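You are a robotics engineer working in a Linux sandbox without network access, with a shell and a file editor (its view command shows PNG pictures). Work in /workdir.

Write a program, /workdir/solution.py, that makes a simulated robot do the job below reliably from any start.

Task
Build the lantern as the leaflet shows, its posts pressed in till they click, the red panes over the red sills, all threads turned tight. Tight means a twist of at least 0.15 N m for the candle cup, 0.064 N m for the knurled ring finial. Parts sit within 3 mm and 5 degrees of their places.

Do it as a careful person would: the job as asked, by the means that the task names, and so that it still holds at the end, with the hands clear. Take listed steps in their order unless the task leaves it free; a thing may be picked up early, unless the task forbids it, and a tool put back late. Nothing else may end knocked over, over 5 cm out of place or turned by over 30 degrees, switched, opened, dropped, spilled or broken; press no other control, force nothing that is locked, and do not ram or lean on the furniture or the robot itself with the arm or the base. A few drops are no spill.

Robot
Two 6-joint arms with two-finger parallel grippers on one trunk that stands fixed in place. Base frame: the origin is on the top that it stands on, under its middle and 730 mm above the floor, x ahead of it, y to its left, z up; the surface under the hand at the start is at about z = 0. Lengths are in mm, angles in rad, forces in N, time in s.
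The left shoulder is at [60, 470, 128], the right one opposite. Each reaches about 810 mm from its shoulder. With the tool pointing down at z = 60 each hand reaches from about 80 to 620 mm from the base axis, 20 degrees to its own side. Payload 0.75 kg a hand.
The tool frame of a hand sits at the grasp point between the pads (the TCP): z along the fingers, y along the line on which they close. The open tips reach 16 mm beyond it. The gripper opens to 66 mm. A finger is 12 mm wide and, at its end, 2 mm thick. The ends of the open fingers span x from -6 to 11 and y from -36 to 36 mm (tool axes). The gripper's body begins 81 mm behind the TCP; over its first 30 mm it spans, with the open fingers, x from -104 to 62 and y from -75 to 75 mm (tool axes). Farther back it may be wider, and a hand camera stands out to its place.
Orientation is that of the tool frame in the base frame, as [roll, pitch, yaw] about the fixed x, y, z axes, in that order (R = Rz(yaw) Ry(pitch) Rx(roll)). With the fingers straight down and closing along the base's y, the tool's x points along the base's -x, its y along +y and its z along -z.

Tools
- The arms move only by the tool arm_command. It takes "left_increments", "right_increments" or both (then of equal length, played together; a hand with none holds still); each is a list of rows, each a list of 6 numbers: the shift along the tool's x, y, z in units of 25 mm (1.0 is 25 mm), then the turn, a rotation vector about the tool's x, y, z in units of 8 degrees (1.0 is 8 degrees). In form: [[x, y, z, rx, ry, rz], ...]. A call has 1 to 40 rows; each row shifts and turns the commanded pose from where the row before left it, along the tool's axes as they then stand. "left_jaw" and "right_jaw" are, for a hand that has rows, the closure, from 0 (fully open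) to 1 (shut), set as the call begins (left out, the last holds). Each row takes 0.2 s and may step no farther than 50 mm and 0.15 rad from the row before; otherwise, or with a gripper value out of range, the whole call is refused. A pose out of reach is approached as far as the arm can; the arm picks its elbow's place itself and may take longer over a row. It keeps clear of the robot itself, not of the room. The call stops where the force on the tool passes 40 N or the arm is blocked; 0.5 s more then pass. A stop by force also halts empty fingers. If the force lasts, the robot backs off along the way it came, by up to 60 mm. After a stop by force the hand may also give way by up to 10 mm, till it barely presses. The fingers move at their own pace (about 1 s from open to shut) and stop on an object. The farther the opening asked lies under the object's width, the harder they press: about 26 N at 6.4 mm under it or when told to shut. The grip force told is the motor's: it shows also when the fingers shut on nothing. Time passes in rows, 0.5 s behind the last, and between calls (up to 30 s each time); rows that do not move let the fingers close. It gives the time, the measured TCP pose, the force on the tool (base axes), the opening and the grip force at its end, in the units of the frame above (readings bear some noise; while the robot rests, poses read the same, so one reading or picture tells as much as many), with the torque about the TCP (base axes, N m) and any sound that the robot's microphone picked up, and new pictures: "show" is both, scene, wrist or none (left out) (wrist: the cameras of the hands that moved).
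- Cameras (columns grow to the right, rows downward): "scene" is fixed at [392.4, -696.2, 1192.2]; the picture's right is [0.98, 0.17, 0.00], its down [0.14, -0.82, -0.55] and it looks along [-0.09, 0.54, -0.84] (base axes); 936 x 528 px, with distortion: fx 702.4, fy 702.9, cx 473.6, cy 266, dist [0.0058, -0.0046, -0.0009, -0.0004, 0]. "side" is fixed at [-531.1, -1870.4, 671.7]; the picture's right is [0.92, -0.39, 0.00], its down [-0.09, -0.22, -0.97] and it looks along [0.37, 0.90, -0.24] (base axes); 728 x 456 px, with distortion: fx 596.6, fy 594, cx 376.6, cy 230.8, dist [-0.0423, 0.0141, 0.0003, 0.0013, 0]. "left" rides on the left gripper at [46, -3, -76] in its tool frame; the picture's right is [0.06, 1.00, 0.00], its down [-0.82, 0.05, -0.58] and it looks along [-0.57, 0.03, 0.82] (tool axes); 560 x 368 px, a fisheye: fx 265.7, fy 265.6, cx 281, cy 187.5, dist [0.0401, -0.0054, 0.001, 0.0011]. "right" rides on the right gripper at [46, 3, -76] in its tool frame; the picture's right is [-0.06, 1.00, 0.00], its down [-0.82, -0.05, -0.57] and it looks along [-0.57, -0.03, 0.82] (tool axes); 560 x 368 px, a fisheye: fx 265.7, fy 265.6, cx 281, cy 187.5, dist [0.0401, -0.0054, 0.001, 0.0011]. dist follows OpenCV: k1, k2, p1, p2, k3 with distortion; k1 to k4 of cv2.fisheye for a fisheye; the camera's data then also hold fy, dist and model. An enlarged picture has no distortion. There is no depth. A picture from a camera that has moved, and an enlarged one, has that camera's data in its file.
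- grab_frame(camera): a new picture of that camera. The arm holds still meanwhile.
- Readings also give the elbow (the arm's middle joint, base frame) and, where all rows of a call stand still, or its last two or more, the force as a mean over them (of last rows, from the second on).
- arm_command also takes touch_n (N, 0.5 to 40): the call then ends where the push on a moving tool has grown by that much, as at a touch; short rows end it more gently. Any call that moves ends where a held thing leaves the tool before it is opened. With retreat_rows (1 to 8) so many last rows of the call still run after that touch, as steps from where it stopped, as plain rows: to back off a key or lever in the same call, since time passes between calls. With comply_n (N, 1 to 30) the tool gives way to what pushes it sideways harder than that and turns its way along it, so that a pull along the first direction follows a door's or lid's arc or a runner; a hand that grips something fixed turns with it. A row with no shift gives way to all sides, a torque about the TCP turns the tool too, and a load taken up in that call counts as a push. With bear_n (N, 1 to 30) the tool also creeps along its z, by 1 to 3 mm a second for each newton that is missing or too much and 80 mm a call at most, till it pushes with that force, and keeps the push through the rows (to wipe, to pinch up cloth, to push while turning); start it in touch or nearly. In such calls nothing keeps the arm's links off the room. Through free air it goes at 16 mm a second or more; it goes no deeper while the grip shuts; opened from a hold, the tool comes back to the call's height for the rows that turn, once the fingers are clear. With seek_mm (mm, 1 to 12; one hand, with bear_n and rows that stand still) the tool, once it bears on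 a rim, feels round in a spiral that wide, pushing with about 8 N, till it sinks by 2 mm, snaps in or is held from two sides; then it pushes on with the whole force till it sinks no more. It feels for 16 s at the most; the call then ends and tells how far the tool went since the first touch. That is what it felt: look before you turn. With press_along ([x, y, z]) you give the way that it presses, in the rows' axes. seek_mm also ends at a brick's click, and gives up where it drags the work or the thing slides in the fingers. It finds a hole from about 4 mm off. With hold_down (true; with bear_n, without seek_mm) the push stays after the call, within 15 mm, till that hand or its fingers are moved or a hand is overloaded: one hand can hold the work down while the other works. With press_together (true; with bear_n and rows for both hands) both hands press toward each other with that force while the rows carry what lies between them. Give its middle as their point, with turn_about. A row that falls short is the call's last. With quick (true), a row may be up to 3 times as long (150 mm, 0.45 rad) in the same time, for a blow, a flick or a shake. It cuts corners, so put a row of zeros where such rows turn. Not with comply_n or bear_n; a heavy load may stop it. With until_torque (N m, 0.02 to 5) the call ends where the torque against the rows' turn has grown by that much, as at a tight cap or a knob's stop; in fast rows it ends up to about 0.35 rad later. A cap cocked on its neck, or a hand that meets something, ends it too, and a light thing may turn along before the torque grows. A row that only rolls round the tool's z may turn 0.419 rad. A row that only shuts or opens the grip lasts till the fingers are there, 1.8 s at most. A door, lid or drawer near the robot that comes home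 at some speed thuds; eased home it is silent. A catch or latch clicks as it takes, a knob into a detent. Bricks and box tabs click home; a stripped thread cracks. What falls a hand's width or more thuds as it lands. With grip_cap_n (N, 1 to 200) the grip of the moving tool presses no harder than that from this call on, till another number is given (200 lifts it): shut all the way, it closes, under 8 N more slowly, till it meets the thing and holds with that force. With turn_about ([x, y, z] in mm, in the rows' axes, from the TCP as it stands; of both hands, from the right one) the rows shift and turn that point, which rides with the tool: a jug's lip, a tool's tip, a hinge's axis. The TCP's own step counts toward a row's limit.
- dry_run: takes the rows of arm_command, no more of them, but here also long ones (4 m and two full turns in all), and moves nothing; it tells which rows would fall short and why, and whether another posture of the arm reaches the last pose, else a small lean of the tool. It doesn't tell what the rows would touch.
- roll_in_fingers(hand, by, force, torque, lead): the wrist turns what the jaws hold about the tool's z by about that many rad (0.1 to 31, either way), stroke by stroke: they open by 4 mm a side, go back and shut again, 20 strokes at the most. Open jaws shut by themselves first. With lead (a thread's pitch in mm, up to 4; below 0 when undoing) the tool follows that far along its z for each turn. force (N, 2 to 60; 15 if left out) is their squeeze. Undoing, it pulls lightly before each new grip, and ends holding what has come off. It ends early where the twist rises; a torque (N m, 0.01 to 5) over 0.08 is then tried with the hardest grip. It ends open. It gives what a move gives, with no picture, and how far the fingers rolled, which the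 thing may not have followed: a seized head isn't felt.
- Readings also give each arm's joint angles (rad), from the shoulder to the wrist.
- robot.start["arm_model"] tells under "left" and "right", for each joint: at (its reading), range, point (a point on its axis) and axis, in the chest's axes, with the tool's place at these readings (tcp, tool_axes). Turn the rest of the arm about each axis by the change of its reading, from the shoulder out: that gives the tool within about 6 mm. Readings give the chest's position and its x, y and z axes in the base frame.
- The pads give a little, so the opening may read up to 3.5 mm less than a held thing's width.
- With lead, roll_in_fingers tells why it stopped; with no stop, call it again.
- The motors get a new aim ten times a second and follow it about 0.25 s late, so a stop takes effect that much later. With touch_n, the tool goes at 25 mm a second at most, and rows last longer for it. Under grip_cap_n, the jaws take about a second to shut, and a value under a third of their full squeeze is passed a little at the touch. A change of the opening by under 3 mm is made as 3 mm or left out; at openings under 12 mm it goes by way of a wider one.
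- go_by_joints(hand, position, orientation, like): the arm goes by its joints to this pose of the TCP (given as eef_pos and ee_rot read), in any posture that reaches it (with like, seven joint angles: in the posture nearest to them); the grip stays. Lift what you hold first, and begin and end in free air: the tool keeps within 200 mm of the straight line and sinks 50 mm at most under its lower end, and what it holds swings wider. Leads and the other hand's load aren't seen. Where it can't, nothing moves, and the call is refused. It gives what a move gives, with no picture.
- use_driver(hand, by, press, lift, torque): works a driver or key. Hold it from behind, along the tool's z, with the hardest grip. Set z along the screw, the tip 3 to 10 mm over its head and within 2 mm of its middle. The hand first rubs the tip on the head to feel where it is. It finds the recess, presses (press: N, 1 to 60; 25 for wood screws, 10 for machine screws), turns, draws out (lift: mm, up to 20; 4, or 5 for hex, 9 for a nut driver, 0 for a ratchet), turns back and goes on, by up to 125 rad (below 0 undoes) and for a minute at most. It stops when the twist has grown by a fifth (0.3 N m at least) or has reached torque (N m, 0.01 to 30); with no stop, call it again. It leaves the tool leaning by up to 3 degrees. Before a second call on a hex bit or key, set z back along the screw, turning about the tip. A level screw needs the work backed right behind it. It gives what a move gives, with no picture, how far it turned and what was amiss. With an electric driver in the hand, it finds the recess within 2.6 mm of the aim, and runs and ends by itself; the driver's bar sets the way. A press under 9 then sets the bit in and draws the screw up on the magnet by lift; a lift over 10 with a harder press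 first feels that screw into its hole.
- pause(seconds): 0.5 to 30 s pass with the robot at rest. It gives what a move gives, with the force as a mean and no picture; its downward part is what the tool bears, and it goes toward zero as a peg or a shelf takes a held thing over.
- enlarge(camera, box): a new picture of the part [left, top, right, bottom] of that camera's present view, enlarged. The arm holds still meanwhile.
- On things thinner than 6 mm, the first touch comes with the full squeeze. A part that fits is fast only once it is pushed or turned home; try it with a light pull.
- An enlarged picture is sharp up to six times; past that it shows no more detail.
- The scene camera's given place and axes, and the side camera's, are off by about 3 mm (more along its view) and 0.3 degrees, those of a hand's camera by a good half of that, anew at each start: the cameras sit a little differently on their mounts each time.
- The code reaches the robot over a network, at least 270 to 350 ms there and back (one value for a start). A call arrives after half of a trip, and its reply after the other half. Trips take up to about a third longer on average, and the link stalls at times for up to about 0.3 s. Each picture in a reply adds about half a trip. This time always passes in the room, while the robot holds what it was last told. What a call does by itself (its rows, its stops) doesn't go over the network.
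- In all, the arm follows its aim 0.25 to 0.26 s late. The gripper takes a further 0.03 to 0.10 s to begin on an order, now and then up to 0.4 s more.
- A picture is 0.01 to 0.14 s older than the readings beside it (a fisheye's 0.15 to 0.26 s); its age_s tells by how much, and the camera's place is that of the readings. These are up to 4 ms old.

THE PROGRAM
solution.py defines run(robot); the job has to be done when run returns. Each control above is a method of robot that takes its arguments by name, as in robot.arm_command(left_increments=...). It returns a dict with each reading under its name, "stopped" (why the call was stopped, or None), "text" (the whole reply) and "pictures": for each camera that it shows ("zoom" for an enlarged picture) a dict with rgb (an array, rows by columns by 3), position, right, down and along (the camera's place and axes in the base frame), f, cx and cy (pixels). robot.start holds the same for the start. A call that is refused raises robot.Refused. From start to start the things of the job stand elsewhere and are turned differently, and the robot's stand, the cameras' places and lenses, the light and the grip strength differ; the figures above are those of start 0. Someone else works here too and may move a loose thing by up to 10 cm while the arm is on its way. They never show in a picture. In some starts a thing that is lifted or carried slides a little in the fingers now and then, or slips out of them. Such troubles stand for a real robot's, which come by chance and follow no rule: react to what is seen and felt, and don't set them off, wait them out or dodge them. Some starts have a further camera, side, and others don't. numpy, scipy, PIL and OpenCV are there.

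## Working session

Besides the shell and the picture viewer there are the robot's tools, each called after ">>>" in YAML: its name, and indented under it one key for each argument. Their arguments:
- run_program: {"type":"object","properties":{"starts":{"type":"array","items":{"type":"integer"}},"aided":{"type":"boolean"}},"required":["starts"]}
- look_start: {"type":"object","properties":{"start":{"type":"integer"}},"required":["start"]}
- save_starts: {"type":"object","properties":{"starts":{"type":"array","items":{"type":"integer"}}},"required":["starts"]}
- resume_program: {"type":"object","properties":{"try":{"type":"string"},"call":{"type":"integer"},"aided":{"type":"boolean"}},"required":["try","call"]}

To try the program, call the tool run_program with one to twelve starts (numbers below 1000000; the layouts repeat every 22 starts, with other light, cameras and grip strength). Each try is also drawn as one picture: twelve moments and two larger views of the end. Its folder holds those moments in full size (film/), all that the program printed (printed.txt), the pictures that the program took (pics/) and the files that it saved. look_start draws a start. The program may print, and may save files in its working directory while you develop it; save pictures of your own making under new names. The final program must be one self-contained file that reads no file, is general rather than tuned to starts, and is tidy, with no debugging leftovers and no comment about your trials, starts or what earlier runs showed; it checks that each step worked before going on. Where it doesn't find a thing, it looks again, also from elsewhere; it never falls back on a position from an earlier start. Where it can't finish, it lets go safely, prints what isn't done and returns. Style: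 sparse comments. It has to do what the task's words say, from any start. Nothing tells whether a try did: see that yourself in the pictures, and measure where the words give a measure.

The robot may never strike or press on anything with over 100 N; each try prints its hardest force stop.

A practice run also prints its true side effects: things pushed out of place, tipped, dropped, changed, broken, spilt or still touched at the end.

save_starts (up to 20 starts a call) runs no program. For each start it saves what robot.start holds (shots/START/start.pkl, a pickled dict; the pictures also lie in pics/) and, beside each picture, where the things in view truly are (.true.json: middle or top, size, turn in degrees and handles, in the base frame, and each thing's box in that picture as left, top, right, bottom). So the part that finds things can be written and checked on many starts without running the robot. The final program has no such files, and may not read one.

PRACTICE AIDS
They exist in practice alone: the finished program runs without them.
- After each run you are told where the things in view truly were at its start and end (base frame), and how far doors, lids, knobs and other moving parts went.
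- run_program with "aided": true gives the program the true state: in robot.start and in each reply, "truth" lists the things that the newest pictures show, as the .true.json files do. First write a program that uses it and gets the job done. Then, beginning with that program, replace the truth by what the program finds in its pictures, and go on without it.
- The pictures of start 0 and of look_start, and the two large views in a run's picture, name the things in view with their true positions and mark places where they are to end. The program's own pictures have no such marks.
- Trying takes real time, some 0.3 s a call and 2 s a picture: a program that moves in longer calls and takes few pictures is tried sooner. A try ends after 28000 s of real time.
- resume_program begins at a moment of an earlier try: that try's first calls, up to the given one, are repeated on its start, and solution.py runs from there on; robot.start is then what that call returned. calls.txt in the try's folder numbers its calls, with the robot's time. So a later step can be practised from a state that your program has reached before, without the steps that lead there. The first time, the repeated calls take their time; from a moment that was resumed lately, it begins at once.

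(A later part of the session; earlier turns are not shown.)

```bash
cd /workdir && cat src/g_bench.py src/h_find.py
```

```text
# ---------------------------------------------------------------- the bench: what stands where, and ways round it

FAR = 45.0
ROOM = blocks_shape(500, ((-900, 900), (-900, 900), (-80, -BOARD_TOP)), ((400, 500), (-900, 900), (-20, 1000)),
                    ((315, 400), (-900, 310), (290, 400)), ((-900, 900), (580, 680), (-20, 1000)),
                    ((-900, -192), (536, 600), (332, 384)),
                    [(x, y, z) for x, z in ((176, -10), (325, 262), (380, 262), (380, -10)) for y in (-235, 235)])
MAST = blocks_shape(500, np.vstack([polygon(58, 8), polygon(58, 8, 110), polygon(40, 8, 700, at=(-60, 0, 0))]))
PEDESTAL = blocks_shape(500, np.vstack([polygon(108, 8, z) for z in (0, 20)]), ((-205, -70), (-50, 50), (0, 70)),
                        np.vstack([polygon(66, 8, z) for z in (0, 165)]))
SIGHT = polar(1, -17 * DEG)[[1, 2, 0]]


class Thing:
    """firm: it may serve as a landmark; sunk: how deep it stands in a rack; last: where it was before it was lost."""

    def __init__(self, name, shape, T=None, kind=None, firm=False, sunk=0.0):
        self.name, self.shape, self.T, self.kind, self.firm, self.sunk = name, shape, T, kind, firm, sunk
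        self.placed, self.last = False, None

    def lose(self):
        self.T, self.last, self.sunk = None, self.centre, 0.0

    @property
    def centre(self):
        return apply(self.T, self.shape.middle)

    @property
    def corners(self):
        return apply(self.T, self.shape.corners)


def kit_at(T):
    """The board with the things that have set places on it."""
    things = [Thing('board', BOARD, T, firm=True), Thing('base', BASE, T @ pose(rz(30 * DEG)), firm=True)]
    things += [Thing('post', POST, T @ pose(rz(30 * DEG), (x, y, 0)), POSTS, True, POST_RACK[4]) for x, y in POST_HOLES]
    return things + [Thing('pane', PANE, T @ pose(ry(-1.5 * DEG), (x, y, 0)), PANES, False, PANE_RACK[4]) for x, y in PANE_SLOTS]


def models(things):
    return [(t.shape, t.T) for t in things]


def find_kit(views):
    """Where the board lies, and the score of that find."""
    best = None
    for x, y in grid((300, 400), (-70, 40, 150)):
        T = shift((x, y, BOARD_TOP))
        fit = Fit(views, models(kit_at(T)), T, (40, 40, 3, 0.004, 0.004, 0.12), polish=False)
        best = fit if best is None or fit.match > best.match else best
    fit = Fit(views, models(kit_at(best.T)), best.T, (6, 6, 5, 0.005, 0.005, 0.015))
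    return fit.T, fit.score


def strain(Q):
    """How awkward each posture is; endless beyond the joints' limits."""
    room = np.minimum(Q - JOINT_LOW, JOINT_HIGH - Q)
    cost = 30 * (np.maximum(0.3 - room, 0) ** 2).sum(-1) + 0.6 * Q[..., 3] ** 2 + 0.3 * Q[..., 5] ** 2
    return np.where(room.min(-1) > 0, cost, np.inf)


def cheapest(bounds, price, most=np.inf):
    """The lowest price and its index; prices are dear to work out, and none lies under its bound."""
    best = most, None
    for i in np.argsort(bounds):
        if bounds[i] >= best[0]:
            break
        cost = price(i)
        best = (cost, i) if cost < best[0] else best
    return best


def arc(a, b):
    return norm((b - a) * [400, 500, 350, 120, 200, 80])


class Bench:
    def __init__(self, robot):
        self.robot, self.things = robot, []
        self.arms = [Arm(robot, 'left'), Arm(robot, 'right')]
        self.random = np.random.default_rng(0)

    def other(self, arm):
        return self.arms[arm is self.arms[0]]

    def standing(self, but=()):
        """All things whose place is known; those in a hand go with it."""
        for arm in self.arms:
            if arm.held:
                arm.held.T = arm.tool() @ arm.hold
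        return [t for t in self.things if t.T is not None and t not in but]

    # ------------------------------------------------------------ looking

    def picture(self, arm, points=None):
        """A picture from a hand, enlarged round some points if they are given."""
        arm.lens.T = arm.tool() @ arm.camera_on_tool()
        if points is None:
            view = View(self.robot.grab_frame(camera=arm.name)['pictures'][arm.name])
        else:
            view = View(self.robot.enlarge(camera=arm.name, box=arm.lens.box(points))['pictures']['zoom'])
        view.T, view.arm = arm.lens.T, arm
        view.blockers = [(s, inv(view.T) @ T, 1.5) for s, T in arm.parts()[3:] + self.other(arm).parts()]
        return view

    def look(self, arm, points=None, marks=None):
        """A picture whose camera has been placed by the things that stand firm in it."""
        view = self.picture(arm, points)
        marks = marks or [t for t in self.standing() if t.firm]
        spread = 1.5 * arm.spread()
        others = models(self.standing(marks))
        for search in (False, True)[int(spread[:3].max() > 5):]:
            fit = Fit([view], models(marks), shift(arm.tool()[:3, 3]), spread, others, search)
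            if search:
                fit = Fit([view], models(marks), fit.frame, spread, others, False, 4, fit.x)
            if fit.count < 40 or fit.score > 0.5:
                break
        view.score, view.cov = fit.score if fit.count >= 40 else 0, np.diag(spread ** 2)
        if view.score > 0.4:
            view.T, view.cov = inv(fit.M) @ view.T, fit.cov
            arm.learn(view.T, fit.info)
        return view

    def vantage(self, arm, points, distance=220, rise=60 * DEG, company=None, shun=()):
        """Takes a hand's camera to where it sees these points well, if it is not at such a place already."""
        centre = points.mean(0)
        yaw, lean, far = grid(np.arange(-90, 91, 15) * DEG, np.arange(-60, 91, 15) * DEG, (0.85, 1, 1.25, 1.6)).T
        T = pose(down(yaw + heading(centre - arm.chain.shoulder), lean), centre)
        Q = np.vstack([arm.q, arm.solve(T @ shift(-arm.mount[:3, 3] - distance * far[:, None] * SIGHT))])
        eyes = apply(arm.tool(Q), arm.mount[:3, 3])
        sight = unit(centre - eyes)
        bounds = strain(Q) + 3 * np.abs(np.log(norm(centre - eyes) / distance)) + arc(arm.q, Q) / 400
        bounds += 10 * (np.arcsin(-sight[:, 2]) - rise) ** 2
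        bounds += sum(8 * np.maximum(np.abs(sight @ unit(centre - eye)) - 0.6, 0) for eye in shun)
        bounds[0] += -1 if sight[0] @ arm.tool()[:3, :3] @ SIGHT > np.cos(13 * DEG) else np.inf
        screens = self.other(arm).parts() + models(t for t in self.standing() if norm(t.centre - centre) > 1)

        def price(i):
            if self.clearance(arm, Q[i], company=company).min() < (16 if i == 0 else 22):
                return np.inf
            hidden = [s.hides(apply(inv(U), eyes[i]), apply(inv(U), points), -1) for s, U in screens]
            return bounds[i] + 6 * np.any(hidden, 0).mean()

        best = cheapest(bounds, price)[1]
        if best is None:
            raise Trouble('no place to look from')
        if best:
            self.travel(arm, Q[best], jaw=None if arm.held else JAW)

    # ------------------------------------------------------------ keeping clear

    def clearance(self, arm, Q, opening=None, but=(), company=None, laden=True):
        """The room round the arm at each set of joint angles; company stands in for the other arm."""
        Q, other = np.reshape(Q, (-1, 6)), self.other(arm)
        parts = arm.parts(Q, opening) + ([(arm.held.shape, arm.tool(Q) @ arm.hold)] if arm.held and laden else [])
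        P = np.concatenate([apply(T, shape.points) for shape, T in parts], 1)
        berth = np.repeat([12, 10, 5, 0, 0, 0][:len(parts)], [len(shape.points) for shape, T in parts])
        hand = berth < 10
        least = UPPER_ARM.distance(apply(inv(parts[0][1]), P[:, hand]).reshape(-1, 3), FAR).reshape(len(Q), -1).min(1)
        obstacles = models(self.standing([*but, arm.held, other.held])) + [(ROOM, self.things[0].T), (MAST, np.eye(4))]
        obstacles += [(PEDESTAL, a.foot) for a in self.arms]
        for shape, T in obstacles + (other.bulk() if company is None else company):
            near = norm(P - apply(T, shape.middle)) < norm(shape.high - shape.middle) + FAR
            near &= hand | (shape is not PEDESTAL)
            if near.any():
                d = np.full(near.shape, FAR + 12)
                d[near] = shape.distance(apply(inv(T), P[near]), FAR)
                least = np.minimum(least, (d - berth).min(1))
        return np.minimum(least, FAR)

    def route(self, arm, goal, opening=None, margin=20):
        """A path of joint angles from here to the goal that keeps clear of everything, or None."""
        ends = np.array([arm.q, goal])
        openings = {arm.opening, arm.opening if opening is None else opening}

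        def room(Q):
            return np.min([self.clearance(arm, Q, o) for o in openings], 0)

        tips, tight = arm.tool(ends)[:, :3, 3], room(ends)

        def free(a, b):
            Q = np.linspace(a, b, int(arc(a, b) / 16) + 2)
            for part in (Q[2::5], Q):
                needed = (tight - 1.5 + 0.15 * norm(arm.tool(part)[:, None, :3, 3] - tips)).min(1)
                if len(part) and (room(part) < np.minimum(margin, needed)).any():
                    return False
            return True

        if free(*ends):
            return [goal]
        trees = [[[ends[0]]], [[ends[1]]]]
        for attempt in range(160):
            tree, rest = trees[attempt % 2], trees[1 - attempt % 2]
            branch = tree[self.random.integers(len(tree))] if attempt > 20 else tree[0]
            wide = min(1.0, attempt // 2 / 20)
            rise = shift(EZ * self.random.uniform(40, 110)) @ arm.tool(branch[-1])
            via = arm.solve(rise) + wide * self.random.normal(size=6) * [0.25, 0.15, 0.25, 0.2, 0.3, 0.4]
            via = np.clip(via, JOINT_LOW, JOINT_HIGH)
            if free(branch[-1], via):
                tree.append(branch + [via])
                for other in sorted(rest, key=lambda b: arc(b[-1], via))[:3]:
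                    if free(via, other[-1]):
                        path = tree[-1] + other[::-1]
                        return (path[::-1] if attempt % 2 else path)[1:]

    def travel(self, arm, goal, jaw=None, insist=True):
        """Takes an arm through free air to these joint angles; the other one makes way if it has to."""
        other = self.other(arm)
        arm.bias = np.eye(4)
        path = self.route(arm, goal, jaw)
        if path is None and insist:
            self.park(other)
            path = self.route(arm, goal, jaw) or self.route(arm, goal, jaw, 8)
        if path is None:
            raise Trouble('no clear way for the %s arm' % arm.name)
        if not arm.follow(path, jaw=jaw):
            raise Trouble('the %s arm was stopped: %s' % (arm.name, arm.reply['stopped']))

    def park(self, arm):
        at = np.array([350, np.sign(arm.chain.shoulder[1]) * 340, 270])
        goal = arm.solve(pose(down(heading(at - arm.chain.shoulder), 15 * DEG), at))
        if arc(arm.q, goal) > 40:
            self.travel(arm, goal, insist=False)

    def make_way(self, arm, Q):
        """Parks the other arm if it is where this one is going to be."""
        other = self.other(arm)
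        if self.clearance(other, other.q, company=[p for q in Q for p in arm.bulk(q)]).min() < 16:
            self.park(other)


# ---------------------------------------------------------------- finding loose parts

CELL = 90.0
CELLS = grid(np.arange(30, 650, CELL), np.arange(-585, 650, CELL), [18])
LOOKOUTS = np.array([(440, 420, 0), (250, 440, 0), (170, 290, 0), (200, 70, 0), (170, -120, 0), (190, -350, 0),
                     (420, -330, 0), (400, -60, 0), (400, 140, 0), (420, 560, 0), (300, -520, 0), (60, 100, 0)], float)


def slide_scores(view, shape, T, slides, spread):
    """How well a shape's outline fits, in its poorer directions above all, at each of many shifts."""
    size = norm(shape.high - shape.low) * view.scale(T[:3, 3])
    P, D, weight = outline(view, shape, T, (), max(3, size / 16), bare=True)
    uv, _, normal = normals(view, P, D)
    slant = heading(normal)
    slopes = np.array([view.project(P + e) - view.project(P - e) for e in (EX, EY)], np.float32) / 2
    u, v = np.moveaxis((uv + 0.5).astype(np.float32) + np.tensordot(slides[:, :2].astype(np.float32), slopes, 1), -1, 0)
    u, v = np.clip(u, 0, view.size[0] - 1).astype(int), np.clip(v, 0, view.size[1] - 1).astype(int)
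    met = edge_maps(view, spread)[np.round(slant * 8 / np.pi).astype(int) % 8, v, u]
    sectors = weight[:, None] * np.cos(slant[:, None] - around(4) / 2) ** 8
    return np.sqrt(np.maximum(met @ (sectors / (sectors.sum(0) + 1)), 0)).mean(1) ** 2


class Finder(Bench):
    def ground(self, p):
        """The height of what a thing at p would lie on."""
        return BOARD_TOP * (np.abs(apply(inv(self.things[0].T), p)[..., :2]) < BOARD.high[:2]).all(-1)

    def screens(self, but=()):
        """All known solids that may stand between a camera and the table."""
        fixed = [(ROOM, self.things[0].T), (MAST, np.eye(4))] + [(PEDESTAL, a.foot) for a in self.arms]
        return models(self.standing(but)) + fixed

    def in_sight(self, view, P, but=()):
        eye = view.T[:3, 3]
        seen = view.inside(view.project(P), 6) & (unit(P - eye) @ view.T[:3, 2] > 0.4) & (norm(P - eye) < 560)
        for shape, T in self.screens(but) + [(s, view.T @ U) for s, U, _ in view.blockers]:
            if seen.any():
                seen[seen] = ~shape.hides(apply(inv(T), eye), apply(inv(T), P[seen]), 0)
        return seen

    def lying_way(self, thing, R, at, ground):
        """The pose in which a thing rests, turned by R, with its middle over a point."""
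        return pose(R, np.r_[(at - R @ thing.shape.middle)[:2], ground - (thing.shape.corners @ R[2]).min()])

    def guesses(self, view, thing, places=CELLS, width=CELL):
        """Fits of a thing in a picture, within squares round some places; the best first."""
        shape, found = thing.shape, []
        size = norm(shape.high - shape.low)
        for at in places:
            step = max(size / 40, 2.2 / view.scale(at))
            slides = grid(*[np.arange(-width / 2, width / 2, step)] * 2, [0])
            slides = slides[self.in_sight(view, at + slides, [thing])]
            spread = next((s for s in (2.5, 4, 6) if step * view.scale(at) < s), 10)
            for ground in np.unique(self.ground(at + slides)):
                some = slides[self.ground(at + slides) == ground]
                for R in thing.kind.rests:
                    T = self.lying_way(thing, R, at, ground)
                    scores = slide_scores(view, shape, T, some, spread)
                    found.append((scores.max(), shift(some[scores.argmax()]) @ T))
        fits, others = [], self.screens([thing])
        for _, T in sorted(found, key=lambda f: -f[0])[:60]:
            frame = shift(apply(T, shape.middle))
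            if len(fits) < 12 and sum(norm(f.frame[:3, 3] - frame[:3, 3]) < size / 2 for f in fits) < 4:
                fits.append(Fit([view], [(shape, T)], frame, (3, 3, 3, 0.1, 0.1, 0.12), others))
        return sorted((f for f in fits if f.count > 15), key=lambda f: -f.proof)

    def closer(self, arm, thing, T):
        """The best fit of a thing near pose T in an enlarged picture."""
        at = apply(T, thing.shape.middle)
        view = self.picture(arm, at + 1.3 * (apply(T, thing.shape.corners) - at))
        return next(iter(self.guesses(view, thing, [at], 30)), None)

    def identify(self, arm, view, thing):
        """Looks for a thing in a hand's picture, and checks likely finds in enlarged ones."""
        tried = []
        for guess in self.guesses(view, thing):
            at = apply(guess.T, thing.shape.middle)
            if guess.proof > 0.33 and len(tried) < 2 and all(norm(at - p) > 20 for p in tried):
                tried.append(at)
                fit = self.closer(arm, thing, guess.T)
                if fit and fit.proof > 0.52:
                    thing.T = fit.T
                    return

    def search(self, things, near=None):
        """Looks over the table from one place after another till these things are found."""
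        order = np.arange(len(LOOKOUTS)) if near is None else np.argsort(norm(LOOKOUTS - near))
        for rise in (75 * DEG, 50 * DEG):
            for at in ([] if near is None else [near * [1, 1, 0]]) + list(LOOKOUTS[order]):
                arm = self.arms[int(at[1] < 0)]
                try:
                    self.vantage(arm, polygon(60, 8, 20, at=at), 290, rise)
                except Trouble:
                    continue
                view = self.look(arm)
                for thing in things:
                    if thing.T is None:
                        self.identify(arm, view, thing)
                if all(thing.T is not None for thing in things):
                    return
```

```bash
cd /workdir && cat src/i_hands.py
```

```text
# ---------------------------------------------------------------- taking and placing

STANDOFF, LIFT, HOVER = 45.0, 24.0, 14.0
IN_HAND = np.array([3, 1.5, 3, 0.03, 0.07, 0.03])


def spare(width):
    return min(width + 18, JAW)


class Seat:
    """Where a part belongs on its carrier: it goes in from depth above, and is let go at drop above or less."""

    def __init__(self, carrier, local, depth=0.0, width=20.0, drop=0.0, final=True):
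        self.carrier, self.local, self.depth, self.width, self.drop, self.final = carrier, local, depth, width, drop, final

    @property
    def poses(self):
        return self.carrier.T @ self.local

    def mouth(self, more=0.0):
        """Points round the place where the part goes in."""
        r = self.width + more
        return self.poses[0][:3, 3] + np.vstack([polygon(r, 6, self.depth + z) for z in (1 - 0.4 * more, 0.5 * r + 10)])

    def error(self, thing, T):
        """How far a thing at T is from the nearest of its poses in this seat."""
        errors = gap(self.poses, T)
        error = errors[norm(errors[:, 3:]).argmin()]
        return error * [1, 1, 1, 1, 1, len(self.local) <= 6]


class Hands(Finder):
    def lantern(self):
        return [t for t in self.things if t.placed]

    def stations(self, arm, tools, rise):
        """Joint angles for coming in along the fingers, gripping and lifting, and how awkward they are."""
        Q = arm.solve(np.stack([tools @ shift(-EZ * d) for d in (STANDOFF, STANDOFF / 2, 0)]
                               + [shift(EZ * h) @ tools for h in (rise / 2, rise)], -3))
        smooth = np.abs(np.diff(Q, axis=-2)).max((-1, -2)) < 0.7
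        return Q, np.where(smooth, strain(Q).max(-1), np.inf)

    def best_turn(self, arm, thing, tools, width, rise, least=0.5):
        Q, bounds = self.stations(arm, tools, rise)

        def price(i):
            room = self.clearance(arm, Q[i, 2], spare(width), [thing], [], False)[0]
            if room > least:
                room = min(room, self.clearance(arm, Q[i], spare(width), [thing], [], False).min())
            return bounds[i] + 12 / (room - least + 1.5) if room > least else np.inf
        return cheapest(bounds, price)

    def plan(self, thing, seat, most=UNFIT):
        """The cost of the arm and grip that best serve a thing both where it lies and at a seat, and that choice."""
        kind, choices = thing.kind, []
        lowered, rise = shift(EZ * seat.drop) @ seat.poses, seat.depth + HOVER - seat.drop
        for arm in self.arms:
            for G, width, cost in kind.grips:
                cost = cost if seat.final else min(0.3 * cost, 2)
                if cost < UNFIT:
                    ends = (thing.T @ kind.turns @ G, width, thing.sunk + LIFT), (lowered @ G, width, rise)
                    bound = cost + sum(self.stations(arm, e[0], e[2])[1].min() for e in ends)
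                    choices.append([bound, cost, arm, G, width, ends])

        def price(i):
            _, cost, arm, G, width, ends = choices[i]
            there, turn = self.best_turn(arm, thing, *ends[0])
            choices[i][3] = None if turn is None else kind.turns[turn] @ G
            return np.inf if turn is None else cost + there + self.best_turn(arm, thing, *ends[1])[0]

        cost, best = cheapest([c[0] for c in choices], price, most)
        return cost, best is not None and choices[best][2:5]

    def refit(self, thing, views, sigma, **options):
        return Fit(views, [(thing.shape, thing.T)], shift(thing.centre), sigma, models(self.standing([thing])), **options)

    def take(self, thing, arm, G, width):
        Q = self.stations(arm, thing.T @ G, thing.sunk + LIFT)[0]
        self.make_way(arm, Q)
        self.travel(arm, Q[0], jaw=spare(width))
        thing.firm = False
        for back, sigma in ((STANDOFF, 4), (18, 1.5)):
            if back < STANDOFF:
                arm.slide(thing.T @ G @ shift(-EZ * back))
            fit = self.refit(thing, [self.look(arm)], sigma * np.array([1, 1, 0.7, 0.01, 0.01, 0.02]))
            if fit.score < 0.35:
                thing.lose()
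                raise Trouble('the %s is not where it was' % thing.name)
            thing.T = fit.T
            if norm(gap(arm.tool(), thing.T @ G @ shift(-EZ * back))[:3]) > 4:
                arm.slide(thing.T @ G @ shift(-EZ * back))
        arm.slide(thing.T @ G, pace=6)
        arm.settle(thing.T @ G, within=(1.5, 1.5, 1.5 * DEG), tries=3)
        arm.grip(0)
        if abs(arm.opening - width + 1.5) > 4:
            thing.lose()
            raise Trouble('the fingers missed the %s' % thing.name)
        arm.held, arm.hold, thing.home = thing, inv(arm.tool()) @ thing.T, thing.T
        arm.hold[1, 3] += (inv(arm.hold @ G) @ np.r_[PAD, 1])[1]
        arm.slide(shift(EZ * (thing.sunk + LIFT)) @ arm.tool(), pace=8)
        self.inspect(arm)

    def inspect(self, arm, seat=None):
        """Measures where the held thing is: in the hand's own picture and, at a seat, in the other's too."""
        thing, marks = arm.held, seat and seat.final and self.lantern()
        view = self.look(arm, marks=marks)
        frame, others = arm.tool() @ shift(PAD), models(self.standing([thing]))
        fit = Fit([view], [(thing.shape, thing.T)], frame, IN_HAND, others)
        if fit.score < 0.45:
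            fit = max(fit, Fit([view], [(thing.shape, thing.T)], frame, IN_HAND * [3, 1, 4, 1, 4, 2], others), key=lambda f: f.score)
        if seat:
            back = np.kron(np.eye(2), frame[:3, :3].T)
            cov = 2 * (fit.cov + back @ view.cov @ back.T) + np.diag(np.repeat([0.15, 0.001], 3) ** 2)
            start = fit.T if fit.score > 0.35 else thing.T
            fit = Fit([self.look(self.other(arm), seat.mouth(35), marks)], [(thing.shape, start)], frame, cov, others)
        if fit.score > 0.3:
            arm.hold = inv(arm.tool()) @ fit.T
        return arm.tool() @ arm.hold

    def bring(self, arm, seat):
        """Takes the held thing over its seat, with the other hand watching; gives the pose chosen for it."""
        thing, other = arm.held, self.other(arm)
        tools, rise = shift(EZ * seat.drop) @ seat.poses @ inv(arm.hold), seat.depth + HOVER - seat.drop
        turn = self.best_turn(arm, thing, tools, arm.opening, rise, -2)[1]
        if turn is None:
            raise Trouble('the %s cannot be put in as it is held' % thing.name)
        Q = self.stations(arm, tools[turn], rise)[0]
        self.make_way(arm, Q)
        self.travel(arm, Q[-1])
        if seat.depth:
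            self.vantage(other, seat.mouth(), 190 + seat.width, 30 * DEG, [p for q in Q[::2] for p in arm.bulk(q)],
                         [apply(arm.tool(), arm.mount[:3, 3])])
        return seat.poses[turn]

    def line_up(self, arm, seat, goal, within):
        """Steers the held thing, by eye, to just over its seat; gives its height over the mouth."""
        mouth = shift(EZ * seat.depth) @ goal
        for attempt in range(6):
            T = self.inspect(arm, seat)
            if len(seat.local) > 6:
                mouth = mouth @ pose(rz(heading((inv(mouth) @ T)[:3, 0])))
            error, J = gap(mouth, T), arm.chain.jacobian(arm.q)[:, 1]
            aside = error[:2] - J[:2] / J[2] * error[2]
            if norm(aside) < within and 1 < error[2] < 8 and norm(error[3:]) < 1.2 * DEG:
                break
            if error[2] > 10 or error[2] < 0.5:
                arm.slide(shift(EZ * (5 - error[2]) - np.r_[error[:2], 0] * (error[2] > 0.5)) @ arm.tool(), pace=6)
            if attempt < 5:
                arm.settle(mouth @ inv(arm.hold), arm.hold[:3, 3], above=4, within=(0.6 * within, 1.8, 0.7 * DEG))
        return gap(mouth, arm.tool() @ arm.hold)[2]

    def insert(self, arm, seat, enter, within):
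        """Starts the held thing into its seat, at least enter deep."""
        goal = self.bring(arm, seat)
        for attempt in range(5):
            arm.dip(self.line_up(arm, seat, goal, within) + enter + 3)
            if gap(goal, self.inspect(arm, seat))[2] < seat.depth - enter:
                return
        raise Trouble('the %s does not go in' % arm.held.name)

    def lower(self, arm, seat):
        """Guides a thing that has entered its seat down, as far as the fingers have room."""
        for stretch in range(5):
            error = seat.error(arm.held, arm.tool() @ arm.hold)
            heights = np.linspace(error[2], 0.5, 30)
            tools = shift(EZ * heights[:, None]) @ moved(arm.tool() @ arm.hold, -error) @ inv(arm.hold)
            room = self.clearance(arm, arm.solve(tools), spare(arm.opening), laden=False)
            last = np.flatnonzero(np.cumprod((room > 2.5) | (heights >= min(seat.drop, error[2])) | (not seat.drop)))[-1]
            if error[2] - heights[last] < 1.5:
                return
            arm.slide(tools[min(last, np.argmin(np.abs(error[2] - 45 - heights)))], pace=5)
            if error[2] - heights[last] < 45:
                return
            self.inspect(arm, seat)

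    def let_go(self, arm):
        thing = arm.held
        thing.T, arm.held = arm.tool() @ arm.hold, None
        arm.grip(spare(arm.opening))
        return thing

    def withdraw(self, arm):
        arm.slide(arm.tool() @ shift(-EZ * STANDOFF))

    def set_down(self, arm, seat):
        goal = self.bring(arm, seat)
        self.inspect(arm)
        arm.slide(shift(EZ * 6) @ goal @ inv(arm.hold), pace=6)
        self.inspect(arm)
        arm.slide(goal @ inv(arm.hold), pace=3)
        arm.settle(goal @ inv(arm.hold), within=(2, 1, 2 * DEG), tries=2)
        self.let_go(arm)
        self.withdraw(arm)

    def plan_past(self, coming, *job):
        """The plan for a time when some more things will be standing."""
        present = self.things
        self.things = present + coming
        result = self.plan(*job)
        self.things = present
        return result

    def lay_out(self, thing, seat, coming=[]):
        """Lays a thing down in a roomy place, so that it can be taken in a grip that serves its seat."""
        spots = grid(np.arange(120, 500, 30), np.arange(-420, 450, 30), [30])
        room = np.min([shape.distance(apply(inv(T), spots + EZ * 35), 200) for shape, T in self.screens([thing]) + models(coming)
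                       if shape not in (ROOM, BOARD)], 0)
        level = np.ptp([self.ground(spots + step) for step in polygon(norm(thing.shape.high - thing.shape.middle) + 10, 8)], axis=0) == 0
        T, board, best = thing.T, self.things[0], (UNFIT, None, None)
        for at in spots[np.argsort(norm(spots - [200, 0, 0]) / 8 - np.minimum(room, 110) * level)[:4]]:
            for R in [rz(yaw) @ T[:3, :3] for yaw in around(8)] + thing.kind.rests[:1]:
                thing.T = self.lying_way(thing, R, at, self.ground(at))
                stop = Seat(board, (inv(board.T) @ thing.T)[None], final=False)
                later, choice = self.plan_past(coming, thing, seat, best[0])
                thing.T = T
                if choice:
                    first, choice = self.plan(thing, stop, best[0] - later)
                    best = (first + later, choice, stop) if choice else best
            if best[1]:
                self.take(thing, *best[1])
                return self.set_down(best[1][0], best[2])
        raise Trouble('no way to grip the %s' % thing.name)
```

```bash
cd /workdir && cat src/j_job.py; cat rec.py devtools.py exp12.py mk.sh sim.py
```

```text
# ---------------------------------------------------------------- threads

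class Spanner:
    """Turns a round part about the vertical with the fingers, stroke by stroke."""

    def __init__(self, job, thing, height, width, longest):
        self.job, self.thing, self.height, self.width = job, thing, height, width
        options = []
        for arm in job.arms:
            yaws = heading(thing.centre - arm.chain.shoulder) + np.linspace(0.5, -0.5, 41) * longest
            for lean in np.arange(0, 61, 10) * DEG:
                Q = arm.solve(self.tools(yaws, lean))
                fine = (strain(Q) < 5) & (job.clearance(arm, Q, spare(width), [thing], []) > 1.5)
                runs = np.split(np.arange(len(yaws)), np.flatnonzero(np.diff(fine)) + 1)
                options += [(np.ptp(yaws[r]) - 1.5 * lean, arm, lean, yaws[r]) for r in runs if fine[r[0]] and len(r) > 5]
        if not options:
            raise Trouble('no room to turn the %s' % thing.name)
        self.arm, self.lean, self.yaws = max(options, key=lambda o: o[0])[1:]
        self.yaw = self.yaws[0]
        job.make_way(self.arm, self.arm.solve(self.tools(self.yaws[::4], self.lean)))
        job.travel(self.arm, self.arm.solve(self.tools(self.yaw, self.lean) @ shift(-EZ * STANDOFF)), jaw=spare(width))
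        self.measure(2)
        self.arm.slide(self.tools(self.yaw, self.lean), pace=8)

    def tools(self, yaws, lean):
        return pose(down(yaws, lean), apply(self.thing.T, EZ * self.height)) @ shift(-PAD * [0.4, 1, 1])

    def swing(self, yaw, sink=0.0):
        yaws = np.linspace(self.yaw, yaw, int(abs(yaw - self.yaw) / 0.08) + 2)[1:]
        self.yaw = yaw
        if not self.arm.follow(self.arm.solve(shift(-EZ * sink) @ self.tools(yaws, self.lean)), pace=35 - 20 * self.lean):
            raise Trouble('the hand was stopped at the %s' % self.thing.name)

    def measure(self, sigma=1.0, turn=0.1):
        view = self.job.look(self.arm, marks=[t for t in self.job.lantern() if t is not self.thing])
        fit = self.job.refit(self.thing, [view], [0.7 * sigma, 0.7 * sigma, sigma, 0.01, 0.01, turn])
        if fit.score < 0.35:
            raise Trouble('the %s is not on its stud' % self.thing.name)
        self.thing.T = fit.T

    def grasp(self, squeeze):
        self.arm.settle(self.tools(self.yaw, self.lean), within=(0.8, 1.5, 1.5 * DEG), tries=3)
        self.arm.grip(0, squeeze)

    def turn(self, by):
        """Turns on clockwise, as far as the stroke allows; gives the twist that the wrist then feels."""
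        self.swing(max(self.yaw - by, self.yaws[-1]), 2.5)
        return self.arm.reply[self.arm.name + '_torque'][2]

    def rewind(self):
        self.arm.grip(spare(self.width))
        self.swing(self.yaws[0])

    def leave(self):
        self.arm.grip(spare(self.width))
        self.job.withdraw(self.arm)


# ---------------------------------------------------------------- the job

LANTERN = blocks_shape(500, np.vstack([polygon(r, 6, z) for r, z in ((89, 0), (80, 140), (50, 165), (15, 195))]))


def upright(turns, at, yaw=0.0):
    return pose(rz(yaw + around(turns)), at)


class Job(Hands):
    def survey(self):
        scene = View(self.robot.start['pictures']['scene'])
        scene.blockers = [(s, inv(scene.T) @ T, 8) for arm in self.arms for s, T in arm.parts()]
        T, score = find_kit([scene])
        self.things = kit_at(pose(rz(heading(T[:3, 0])), [T[0, 3], T[1, 3], BOARD_TOP]))
        self.board, self.base = self.things[:2]
        self.base.placed = True
        loose = [Thing(name, kind.shape, None, kind) for name, kind in (
            ('dome', DOMES), ('crown ring', RINGS), ('candle', CANDLES), ('candle cup', CUPS), ('finial', FINIALS))]
        self.dome, self.ring, self.candle, self.cup, self.finial = loose
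        self.things += loose
        for arm in self.arms:
            self.look(arm)
        self.search(loose)

    def redness(self, patches, normal):
        """How red each patch, (thing, points on it), is; seen from where its face shows."""
        points = [apply(thing.T, P) for thing, P in patches]
        centre, readings = np.mean(points, (0, 1)), [[] for _ in patches]
        arm, shun = self.arms[int(centre[1] < 0)], []
        for attempt in range(4):
            self.vantage(arm, np.vstack(points), 280, 45 * DEG, shun=shun)
            view = self.look(arm)
            shun.append(view.T[:3, 3])
            for (thing, _), P, found in zip(patches, points, readings):
                P = P[self.in_sight(view, P, [thing]) & (np.abs(unit(P - view.T[:3, 3]) @ thing.T[:3, :3] @ normal) > 0.25)]
                u, v = np.rint(view.project(P)).astype(int).T
                found += list(np.log((view.rgb[v, u, 0] + 10.0) / (view.rgb[v, u, 1] + 10.0)))
            values = np.array([np.median(found) if len(found) > 5 else np.nan for found in readings])
            if np.diff(np.sort(values))[2] > 0.15 and np.isfinite(values).all():
                break
        return np.nan_to_num(values, nan=np.nanmean(values))

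    def sort_colours(self):
        """Tells the red panes from the brass ones, and finds the red sills."""
        panes = [t for t in self.things if t.kind is PANES]
        red = self.redness([(t, grid([-2], range(-20, 21, 8), range(40, 95, 8))) for t in panes], EX)
        for pane, rank in zip(panes, np.argsort(np.argsort(red))):
            pane.name = 'red pane' if rank > 2 else 'brass pane'
        top = grid(SILL_CIRCLE + np.array([-2, 0, 2]), range(-15, 16, 5), [SILL_TOP])
        red = self.redness([(self.base, top @ rz(a + 30 * DEG).T) for a in around(6)], EZ)
        self.first_red = int(red[1::2].sum() > red[::2].sum())

    def track(self, arm):
        """Finds the base anew, since it stands loose on the board; what is built on it goes along."""
        built = self.lantern()
        view = self.look(arm, marks=[t for t in self.standing(built) if t.firm])
        fit = Fit([view], models(built), self.base.T, (4, 4, 0.5, 0.003, 0.003, 0.03), models(self.standing(built)))
        if view.score > 0.4 and fit.score > 0.4:
            level = motion(self.base.T, fit.x * [1, 1, 0, 0, 0, 1])
            for thing in built:
                thing.T = level @ thing.T

    def face_wick(self, candle):
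        """Makes sure which end of the candle has the wick."""
        arm = self.arms[int(candle.centre[1] < 0)]
        self.vantage(arm, candle.corners, 200, 60 * DEG)
        self.look(arm)
        view, ends = self.picture(arm, candle.centre + 1.5 * (candle.corners - candle.centre)), []
        for T in (candle.T, candle.T @ pose(rx(np.pi), 2 * CANDLE.middle)):
            T = Fit([view], [(CANDLE, T)], shift(candle.centre), (3, 3, 3, 0.06, 0.06, 0.06)).T
            wick = Fit([view], [(WICK, T)], shift(apply(T, EZ * 48)), np.repeat([0.6, 0.05], 3), search=False, reach=6)
            ends.append((wick.score if wick.count > 2 else 0.45, T))
        candle.T = max(ends, key=lambda end: end[0])[1]

    # ------------------------------------------------------------ one part

    def fetch(self, parts, seat):
        """Gets the handiest of some like parts into a hand."""
        for part in parts:
            if part.T is None:
                self.search([part], part.last)
        parts = [part for part in parts if part.T is not None]
        if not parts:
            raise Trouble('it is nowhere to be seen')
        if parts[0].kind is CANDLES and parts[0].T[2, 2] < 0.9:
            self.face_wick(parts[0])
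        for attempt in range(2):
            best = UNFIT, None, None
            for part in parts:
                cost, choice = self.plan(part, seat, best[0])
                best = (cost, choice, part) if choice else best
            if best[1]:
                self.take(best[2], *best[1])
                return best[1][0]
            self.lay_out(parts[0], seat)
        raise Trouble('no way to grip it')

    def examine(self, arm, thing, seat):
        """Measures, with this hand's camera, how far a part is from its seat."""
        view = self.look(arm, np.vstack([thing.corners, seat.mouth(20)]), [t for t in self.lantern() if t is not thing])
        fit = self.refit(thing, [view], [1.5, 1.5, 3, 0.02, 0.02, 0.03])
        if fit.score > 0.35:
            thing.T = fit.T
        return seat.error(thing, thing.T)

    def mount(self, name, seat, enter, within, finish):
        parts = [t for t in self.things if t.name == name and not t.placed]
        arm = self.fetch(parts, seat)
        self.insert(arm, seat, enter, within)
        finish(arm, seat)
        self.track(self.other(arm))

    def seat_loosely(self, arm, seat):
        self.lower(arm, seat)
        thing = self.let_go(arm)
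        self.withdraw(arm)
        thing.T = moved(thing.T, -seat.error(thing, thing.T))
        error = self.examine(self.other(arm), thing, seat)
        thing.placed = thing.firm = True

    def press_home(self, arm, seat):
        """Takes a post by its pin, so that the fingertips bear on its shoulder, and presses till it clicks."""
        self.lower(arm, seat)
        post = self.let_go(arm)
        post.T = moved(post.T, 2 * np.eye(6)[2] - seat.error(post, post.T))
        tool = arm.tool()
        tool = pose(down(heading(tool[:3, 1]) - np.pi / 2, np.arccos(-tool[2, 2])), apply(post.T, EZ * 125)) @ shift(-PAD)
        arm.slide(tool)
        arm.settle(tool, within=(1, 1, 1.5 * DEG))
        arm.grip(0)
        arm.heard.clear()
        for force in range(4, 29, 4):
            if not arm.follow([arm.q], push=-EZ * force) or 'snap' in arm.heard:
                break
        arm.follow([arm.q])
        arm.grip(30)
        self.withdraw(arm)
        post.T = moved(post.T, -seat.error(post, post.T))
        error = self.examine(self.other(arm), post, seat)
        post.placed = post.firm = True

    def screw_cup(self, arm, seat):
        cup = self.let_go(arm)
        self.withdraw(arm)
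        spanner = Spanner(self, cup, 22, 44.4, 4.4)
        for stroke in range(20):
            spanner.grasp(8)
            twist = 0
            while spanner.yaw > spanner.yaws[-1] and twist < 0.14:
                twist = spanner.turn(0.9)
            spanner.rewind()
            spanner.measure()
            if twist >= 0.14 and seat.error(cup, cup.T)[2] < 1.5:
                break
        for squeeze in (14, 20, 26):
            spanner.grasp(squeeze)
            if any(spanner.turn(0.1) > 0.26 for _ in range(8)):
                break
            spanner.rewind()
        spanner.leave()
        cup.T = moved(cup.T, -seat.error(cup, cup.T))
        cup.placed = cup.firm = True

    def screw_finial(self, arm, seat):
        finial = self.let_go(arm)
        self.withdraw(arm)
        spanner = Spanner(self, finial, 9, 24.2, 2.5)
        for stroke in range(30):
            spanner.grasp(12)
            before, span = finial.T, np.ptp(spanner.yaws)
            spanner.turn(span)
            spanner.rewind()
            finial.T = before @ pose(rz(-span / 2))
            spanner.measure(turn=span / 2)
            turned = -wrap(heading((inv(before) @ finial.T)[:3, 0]) + span / 2, np.pi) + span / 2
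            log('TURNED', turned, span, fmt(seat.error(finial, finial.T)))
            if turned < 0.15 * span:
                break
        spanner.leave()
        finial.placed = True

    def steps(self):
        """The leaflet's steps: the part, its seat, how deep it has to enter, how closely it is lined up, and the finish."""
        base, left = self.base, self.arms[0].chain.shoulder
        yield 'candle cup', Seat(base, upright(24, EZ * CUP_FOOT), STUD_TOP - CUP_FOOT, 24), 1.5, 0.7, self.screw_cup
        yield 'candle', Seat(base, upright(24, EZ * (CUP_FOOT + 14)), 16, 24), 4, 1.0, self.seat_loosely
        for a in sorted(around(6), key=lambda a: -norm(apply(base.T, polar(POST_CIRCLE, a)) - left)):
            seat = Seat(base, upright(6, polar(POST_CIRCLE, a, POST_FOOT)), SOCKET_TOP - POST_FOOT, 12)
            yield 'post', seat, 3, 1.2, self.press_home
        for k in sorted(range(6), key=lambda k: -abs(apply(base.T, polar(1e6, (k * 60 + 30) * DEG)) @ [1, 1.7, 0])):
            a = (k * 60 + 30) * DEG
            seat = Seat(base, upright(2, polar(SILL_CIRCLE, a, SILL_TOP), a), POST_FOOT + POST_LENGTH - SILL_TOP, 34, 28)
            yield 'red pane' if k % 2 == self.first_red else 'brass pane', seat, 14, 0.8, self.seat_loosely
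        yield 'crown ring', Seat(base, upright(6, EZ * RING_SEAT), 9, 70), 4, 1.0, self.seat_loosely
        yield 'dome', Seat(base, upright(6, EZ * DOME_SEAT), DOME_PLATE, 70), 3.5, 0.7, self.seat_loosely
        yield 'finial', self.finial_seat(self.dome, 0), 1.5, 0.7, self.screw_finial

    def finial_seat(self, carrier, height):
        return Seat(carrier, upright(24, EZ * (height + DOME_NECK)), DOME_STUD - DOME_NECK, 14)

    def ready_finial(self):
        """Moves the finial away while there is room, if the lantern would later be in the way of the hand."""
        seat, coming = self.finial_seat(self.base, DOME_SEAT), [Thing('lantern', LANTERN, self.base.T)]
        if not self.plan_past(coming, self.finial, seat, 14)[1]:
            self.lay_out(self.finial, seat, coming)

LAST=[None]
class Recorder:
    def __init__(self, robot):
        import pickle
        self._r=robot; self.start=robot.start; self.Refused=robot.Refused; self._n=0; self._p=pickle
        self._f=open('log.pkl','wb'); self._dump('start',{},robot.start,0); self.note=None
    def _dump(self,name,kw,r,dt):
        r=dict(r)
        if r.get('pictures'):
            r['pictures']={c:{**p,'rgb':cv2.imencode('.jpg',np.ascontiguousarray(p['rgb'][...,::-1]),[cv2.IMWRITE_JPEG_QUALITY,97,cv2.IMWRITE_JPEG_SAMPLING_FACTOR,cv2.IMWRITE_JPEG_SAMPLING_FACTOR_444])[1].tobytes()} for c,p in r['pictures'].items()}
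        self._p.dump(dict(n=self._n,name=name,kw=kw,r=r,dt=dt,note=getattr(self,'note',None) if self._n else None),self._f); self._f.flush()
    def __getattr__(self,name):
        if name=='note': return None
        f=getattr(self._r,name)
        def g(**kw):
            t=time.time(); r=f(**kw); self._n+=1; LAST[0]=r; self._dump(name,kw,r,time.time()-t); return r
        return g

# ======================================================================== DEV
import time, pickle, base64, zlib, sys, traceback, io
np.set_printoptions(precision=2,suppress=True,linewidth=220)
LOG=open('log.txt','w'); REC=[None]; STATE=None
def log(*a):
    print('[%d]'%(REC[0]._n if REC[0] else -1),*a,file=LOG,flush=True)
def fmt(d): return np.round(np.r_[d[:3],d[3:]/DEG],1)
_look=Bench.look
def look(self,arm,points=None,marks=None):
    T0=arm.tool(); v=_look(self,arm,points,marks)
    log('  look',arm.name,'zoom' if points is not None else '','score %.2f'%v.score,'corr',fmt(gap(T0,arm.tool())),'sd',fmt(np.sqrt(np.diag(v.cov))))
    v.log[1]=v.T; return v
Bench.look=look
NAMES={id(v):k for k,v in list(globals().items()) if isinstance(v,(Shape,Kind))}
NAMES[id(FINGERS[0])]='FINGERS[0]'; NAMES[id(FINGERS[1])]='FINGERS[1]'
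FITS=[]; QUIET=[]; VIEWS=[]
_fit=Fit.__init__
def fit_init(self,views,things,*a,**k):
    _fit(self,views,things,*a,**k)
    if len(things)==1 and hasattr(views[0],'n') and not QUIET and sys._getframe(1).f_code.co_name!='look':
        log('    fit',NAMES[id(things[0][0])],'score %.2f/%.2f n %d'%(self.score,self.proof,self.count),'x',fmt(self.x),'sd',fmt(np.sqrt(np.diag(self.cov))))
        FITS.append((views[-1].n,views[-1].T,NAMES[id(things[0][0])],self.T,self.score))
Fit.__init__=fit_init
def trace(cls,*names):
    for name in names:
        def wrap_(f,name=name):
            def g(self,*a,**k):
                t=time.process_time(); log('>',name,*[getattr(x,'name','') for x in a])
                try: return f(self,*a,**k)
                except Trouble as e: log('! trouble in',name,e); raise
                finally:
                    if time.process_time()-t>8: log('<',name,'cpu %.1f'%(time.process_time()-t))
            return g
        if hasattr(cls,name): setattr(cls,name,wrap_(getattr(cls,name)))
trace(Bench,'travel','vantage'); trace(Hands,'take','bring','let_go','line_up','insert','lower','lay_out','set_down')
_settle=Arm.settle
def settle(self,T,point=PAD,*a,**k):
    n=REC[0]._n; r=_settle(self,T,point,*a,**k)
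    log('   settle',r,'calls',REC[0]._n-n,'left',fmt(gap(T@shift(point),self.tool()@shift(point)))); return r
Arm.settle=settle
_read=Arm.read
def read(self,reply):
    _read(self,reply)
    if reply.get('stopped') or reply.get('heard'): log('   !!',self.name,'stopped:',reply.get('stopped'),'heard:',reply.get('heard'))
Arm.read=read
_inspect=Hands.inspect
def inspect(self,arm,seat=None,*a,**k):
    T=_inspect(self,arm,seat,*a,**k)
    if seat:
        log('  SEEN',arm.held.name,fmt(seat.error(None,T)),'depth %.1f'%seat.depth,'F',np.round(arm.reply[arm.name+'_contact_force']))
    return T
Hands.inspect=inspect
def logged(cls,name,show):
    f=getattr(cls,name)
    def g(self,*a,**k):
        r=f(self,*a,**k); log('  ='+name,*show(self,r,*a)); return r
    setattr(cls,name,g)
logged(Job,'examine',lambda s,r,arm,t,seat:(t.name,fmt(r)))
logged(Job,'redness',lambda s,r,*a:(r,))
logged(Job,'track',lambda s,r,*a:(fmt(gap(s.board.T@pose(rz(30*DEG)),s.base.T)),))
logged(Hands,'take',lambda s,r,t,arm,G,w:(t.name,arm.name,'lean %.0f'%(np.arctan2(-G[2,0],-G[2,2])/DEG if 0 else np.arccos(-G[2,2])/DEG),'w',arm.opening,'hold',fmt(gap(inv(G),arm.hold))))
logged(Spanner,'turn',lambda s,r,*a:('%.2f'%r,'lean %.0f'%(s.lean/DEG),'span %.1f'%np.ptp(s.yaws),np.round(s.arm.reply[s.arm.name+'_contact_force'])))
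def short(r): return [l for l in r['text'].split('\n') if not l.startswith(('right','chest','left','clock'))]
_pic=Bench.picture
def picture(self,arm,points=None):
    v=_pic(self,arm,points); v.n=REC[0]._n; v.log=[v.n,v.T,[(NAMES[id(s)],U,m) for s,U,m in v.blockers],[(t.name,NAMES[id(t.shape)],t.T,t.firm,t.placed) for t in self.standing()]]; VIEWS.append(v.log); return v
Bench.picture=picture
_g=Finder.guesses
def guesses(self,view,thing,*a):
    QUIET.append(1); r=_g(self,view,thing,*a); QUIET.pop()
    log('   guesses',thing.name,' '.join('%.2f/%.2f%s'%(f.proof,f.score,np.round(apply(f.T,thing.shape.middle)).astype(int).tolist()) for f in r[:2]))
    if r: FITS.append((view.n,view.T,NAMES[id(thing.shape)],r[0].T,r[0].score))
    return r
Finder.guesses=guesses
CLASSES={c.__name__:c for c in (Job,Arm,Chain,View,Thing,Seat)}
class Saver(pickle.Pickler):
    def persistent_id(self,o):
        if isinstance(o,Recorder): return 'REC[0]'
        if isinstance(o,(Shape,Kind)): return NAMES[id(o)]
        if isinstance(o,type) and o.__name__ in CLASSES: return o.__name__
        if isinstance(o,np.ndarray) and o.dtype==np.uint8 and o.size>9999: return 'None'
class Loader(pickle.Unpickler):
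    def persistent_load(self,name): return eval(name)
def checkpoint(job,label):
    b=io.BytesIO(); Saver(b,2).dump(job); n=REC[0]._n
    open('cp_%d.txt'%n,'w').write(base64.b64encode(zlib.compress(b.getvalue())).decode()); log('CHECKPOINT',label,'cpu %.0f'%time.process_time(),'clock',LAST[0] and LAST[0].get('clock'))
    pickle.dump((VIEWS,FITS),open('fits.pkl','wb'))
def restore(): return Loader(io.BytesIO(zlib.decompress(base64.b64decode(STATE[1])))).load()
def run(robot):
    robot=Recorder(robot); REC[0]=robot
    if STATE: robot._n=STATE[0]
    try: body(robot)
    except Exception: traceback.print_exc(file=LOG); LOG.flush(); print(traceback.format_exc()[-300:])
    pickle.dump((VIEWS,FITS),open('fits.pkl','wb')); log('cpu',time.process_time())

STOP=99
def body(robot):
    if STATE: j=restore()
    else:
        j=Job(robot); j.survey(); j.done=0
        for t in j.things[-5:]: log('FOUND',t.name,None if t.T is None else (t.centre.round(),round(np.arccos(t.T[2,2])/DEG)))
        j.sort_colours(); j.track(j.arms[0]); checkpoint(j,'survey'); 
    if not j.done: j.ready_finial()
    for k,step in enumerate(list(j.steps())):
        if j.done<=k<STOP:
            log('STEP',k,step[0]); j.mount(*step); j.done=k+1; checkpoint(j,step[0])
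#!/bin/bash
# mk.sh EXP [RUN CALL]
cat src/*.py rec.py devtools.py $1 > solution.py
if [ -n "$2" ]; then echo "STATE=($3,'$(cat runs/$2/cp_$3.txt)')" >> solution.py; fi
python -c "import ast;ast.parse(open('solution.py').read())"
"""kinematic dry run of the whole job, with perfect sight"""
from t7 import *
log=lambda *a:None; fmt=lambda d:d
def follow(self,path,pace=26,push=None,jaw=None,**k):
    self.q=np.array(path[-1]); self.opening=self.opening if jaw is None else jaw; return True
def settle(self,T,point=PAD,above=0,**k): self.q=self.solve(shift(EZ*above)@T); return True
def grip(self,o,f=200): self.opening=o if o else W[0]-1.5
def dip(self,d): self.q=self.solve(shift(-EZ*d)@self.tool())
Arm.follow,Arm.settle,Arm.grip,Arm.dip=follow,settle,grip,dip; W=[0]
class F:
    def __init__(s,T): s.T=T; s.score=s.proof=.9
Bench.look=lambda s,*a,**k:None; Hands.refit=lambda s,t,*a,**k:F(t.T); Hands.inspect=lambda s,arm,seat=None:arm.tool()@arm.hold
Job.track=Job.face_wick=lambda s,*a:None
_take=Hands.take
def take(s,t,arm,G,w): W[0]=w; OUT.append('%s%d%s'%(arm.name[0],round(np.arccos(-G[2,2])/DEG),'e'*(w==58))); _take(s,t,arm,G,w)
Hands.take=take
def screw(height,width,longest):
    def f(s,arm,seat):
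        t=s.let_go(arm); s.withdraw(arm); sp=Spanner(s,t,height,width,longest); OUT.append('(%s%d/%.1f)'%(sp.arm.name[0],round(sp.lean/DEG),np.ptp(sp.yaws))); sp.leave(); t.T=moved(t.T,-seat.error(t,t.T)); t.placed=True
    return f
Job.screw_cup=screw(22,44.4,4.4); Job.screw_finial=screw(9,24.2,2.5)
_lg=Hands.let_go
def let_go(s,arm):
    if arm.held.kind is PANES: OUT.append('v%d'%((arm.tool()@arm.hold)[2,3]-33.8))
    return _lg(s,arm)
Hands.let_go=let_go
for i in map(int,sys.argv[1:]):
    j,d=state(i); OUT=[]; t0=time.time(); j.base.placed=True; j.first_red=0
    j.dome,j.ring,j.candle,j.cup,j.finial=d.values(); j.ring.name='crown ring'; j.cup.name='candle cup'
    for k,t in enumerate(j.things[8:14]): t.name=['red pane','brass pane'][k>2]
    try:
        j.ready_finial(); OUT.append('%.0fs'%(time.time()-t0))
        for step in j.steps(): OUT.append('|'); j.mount(*step)
        for a in j.arms: j.park(a)
    except Trouble as e:
        import traceback; OUT.append('TROUBLE %s %s'%(e,[f.name for f in traceback.extract_tb(e.__traceback__)][1:]))
    print('%2d'%i,' '.join(OUT).replace(' | ','|'),'%.0fs'%(time.time()-t0),flush=True)
```

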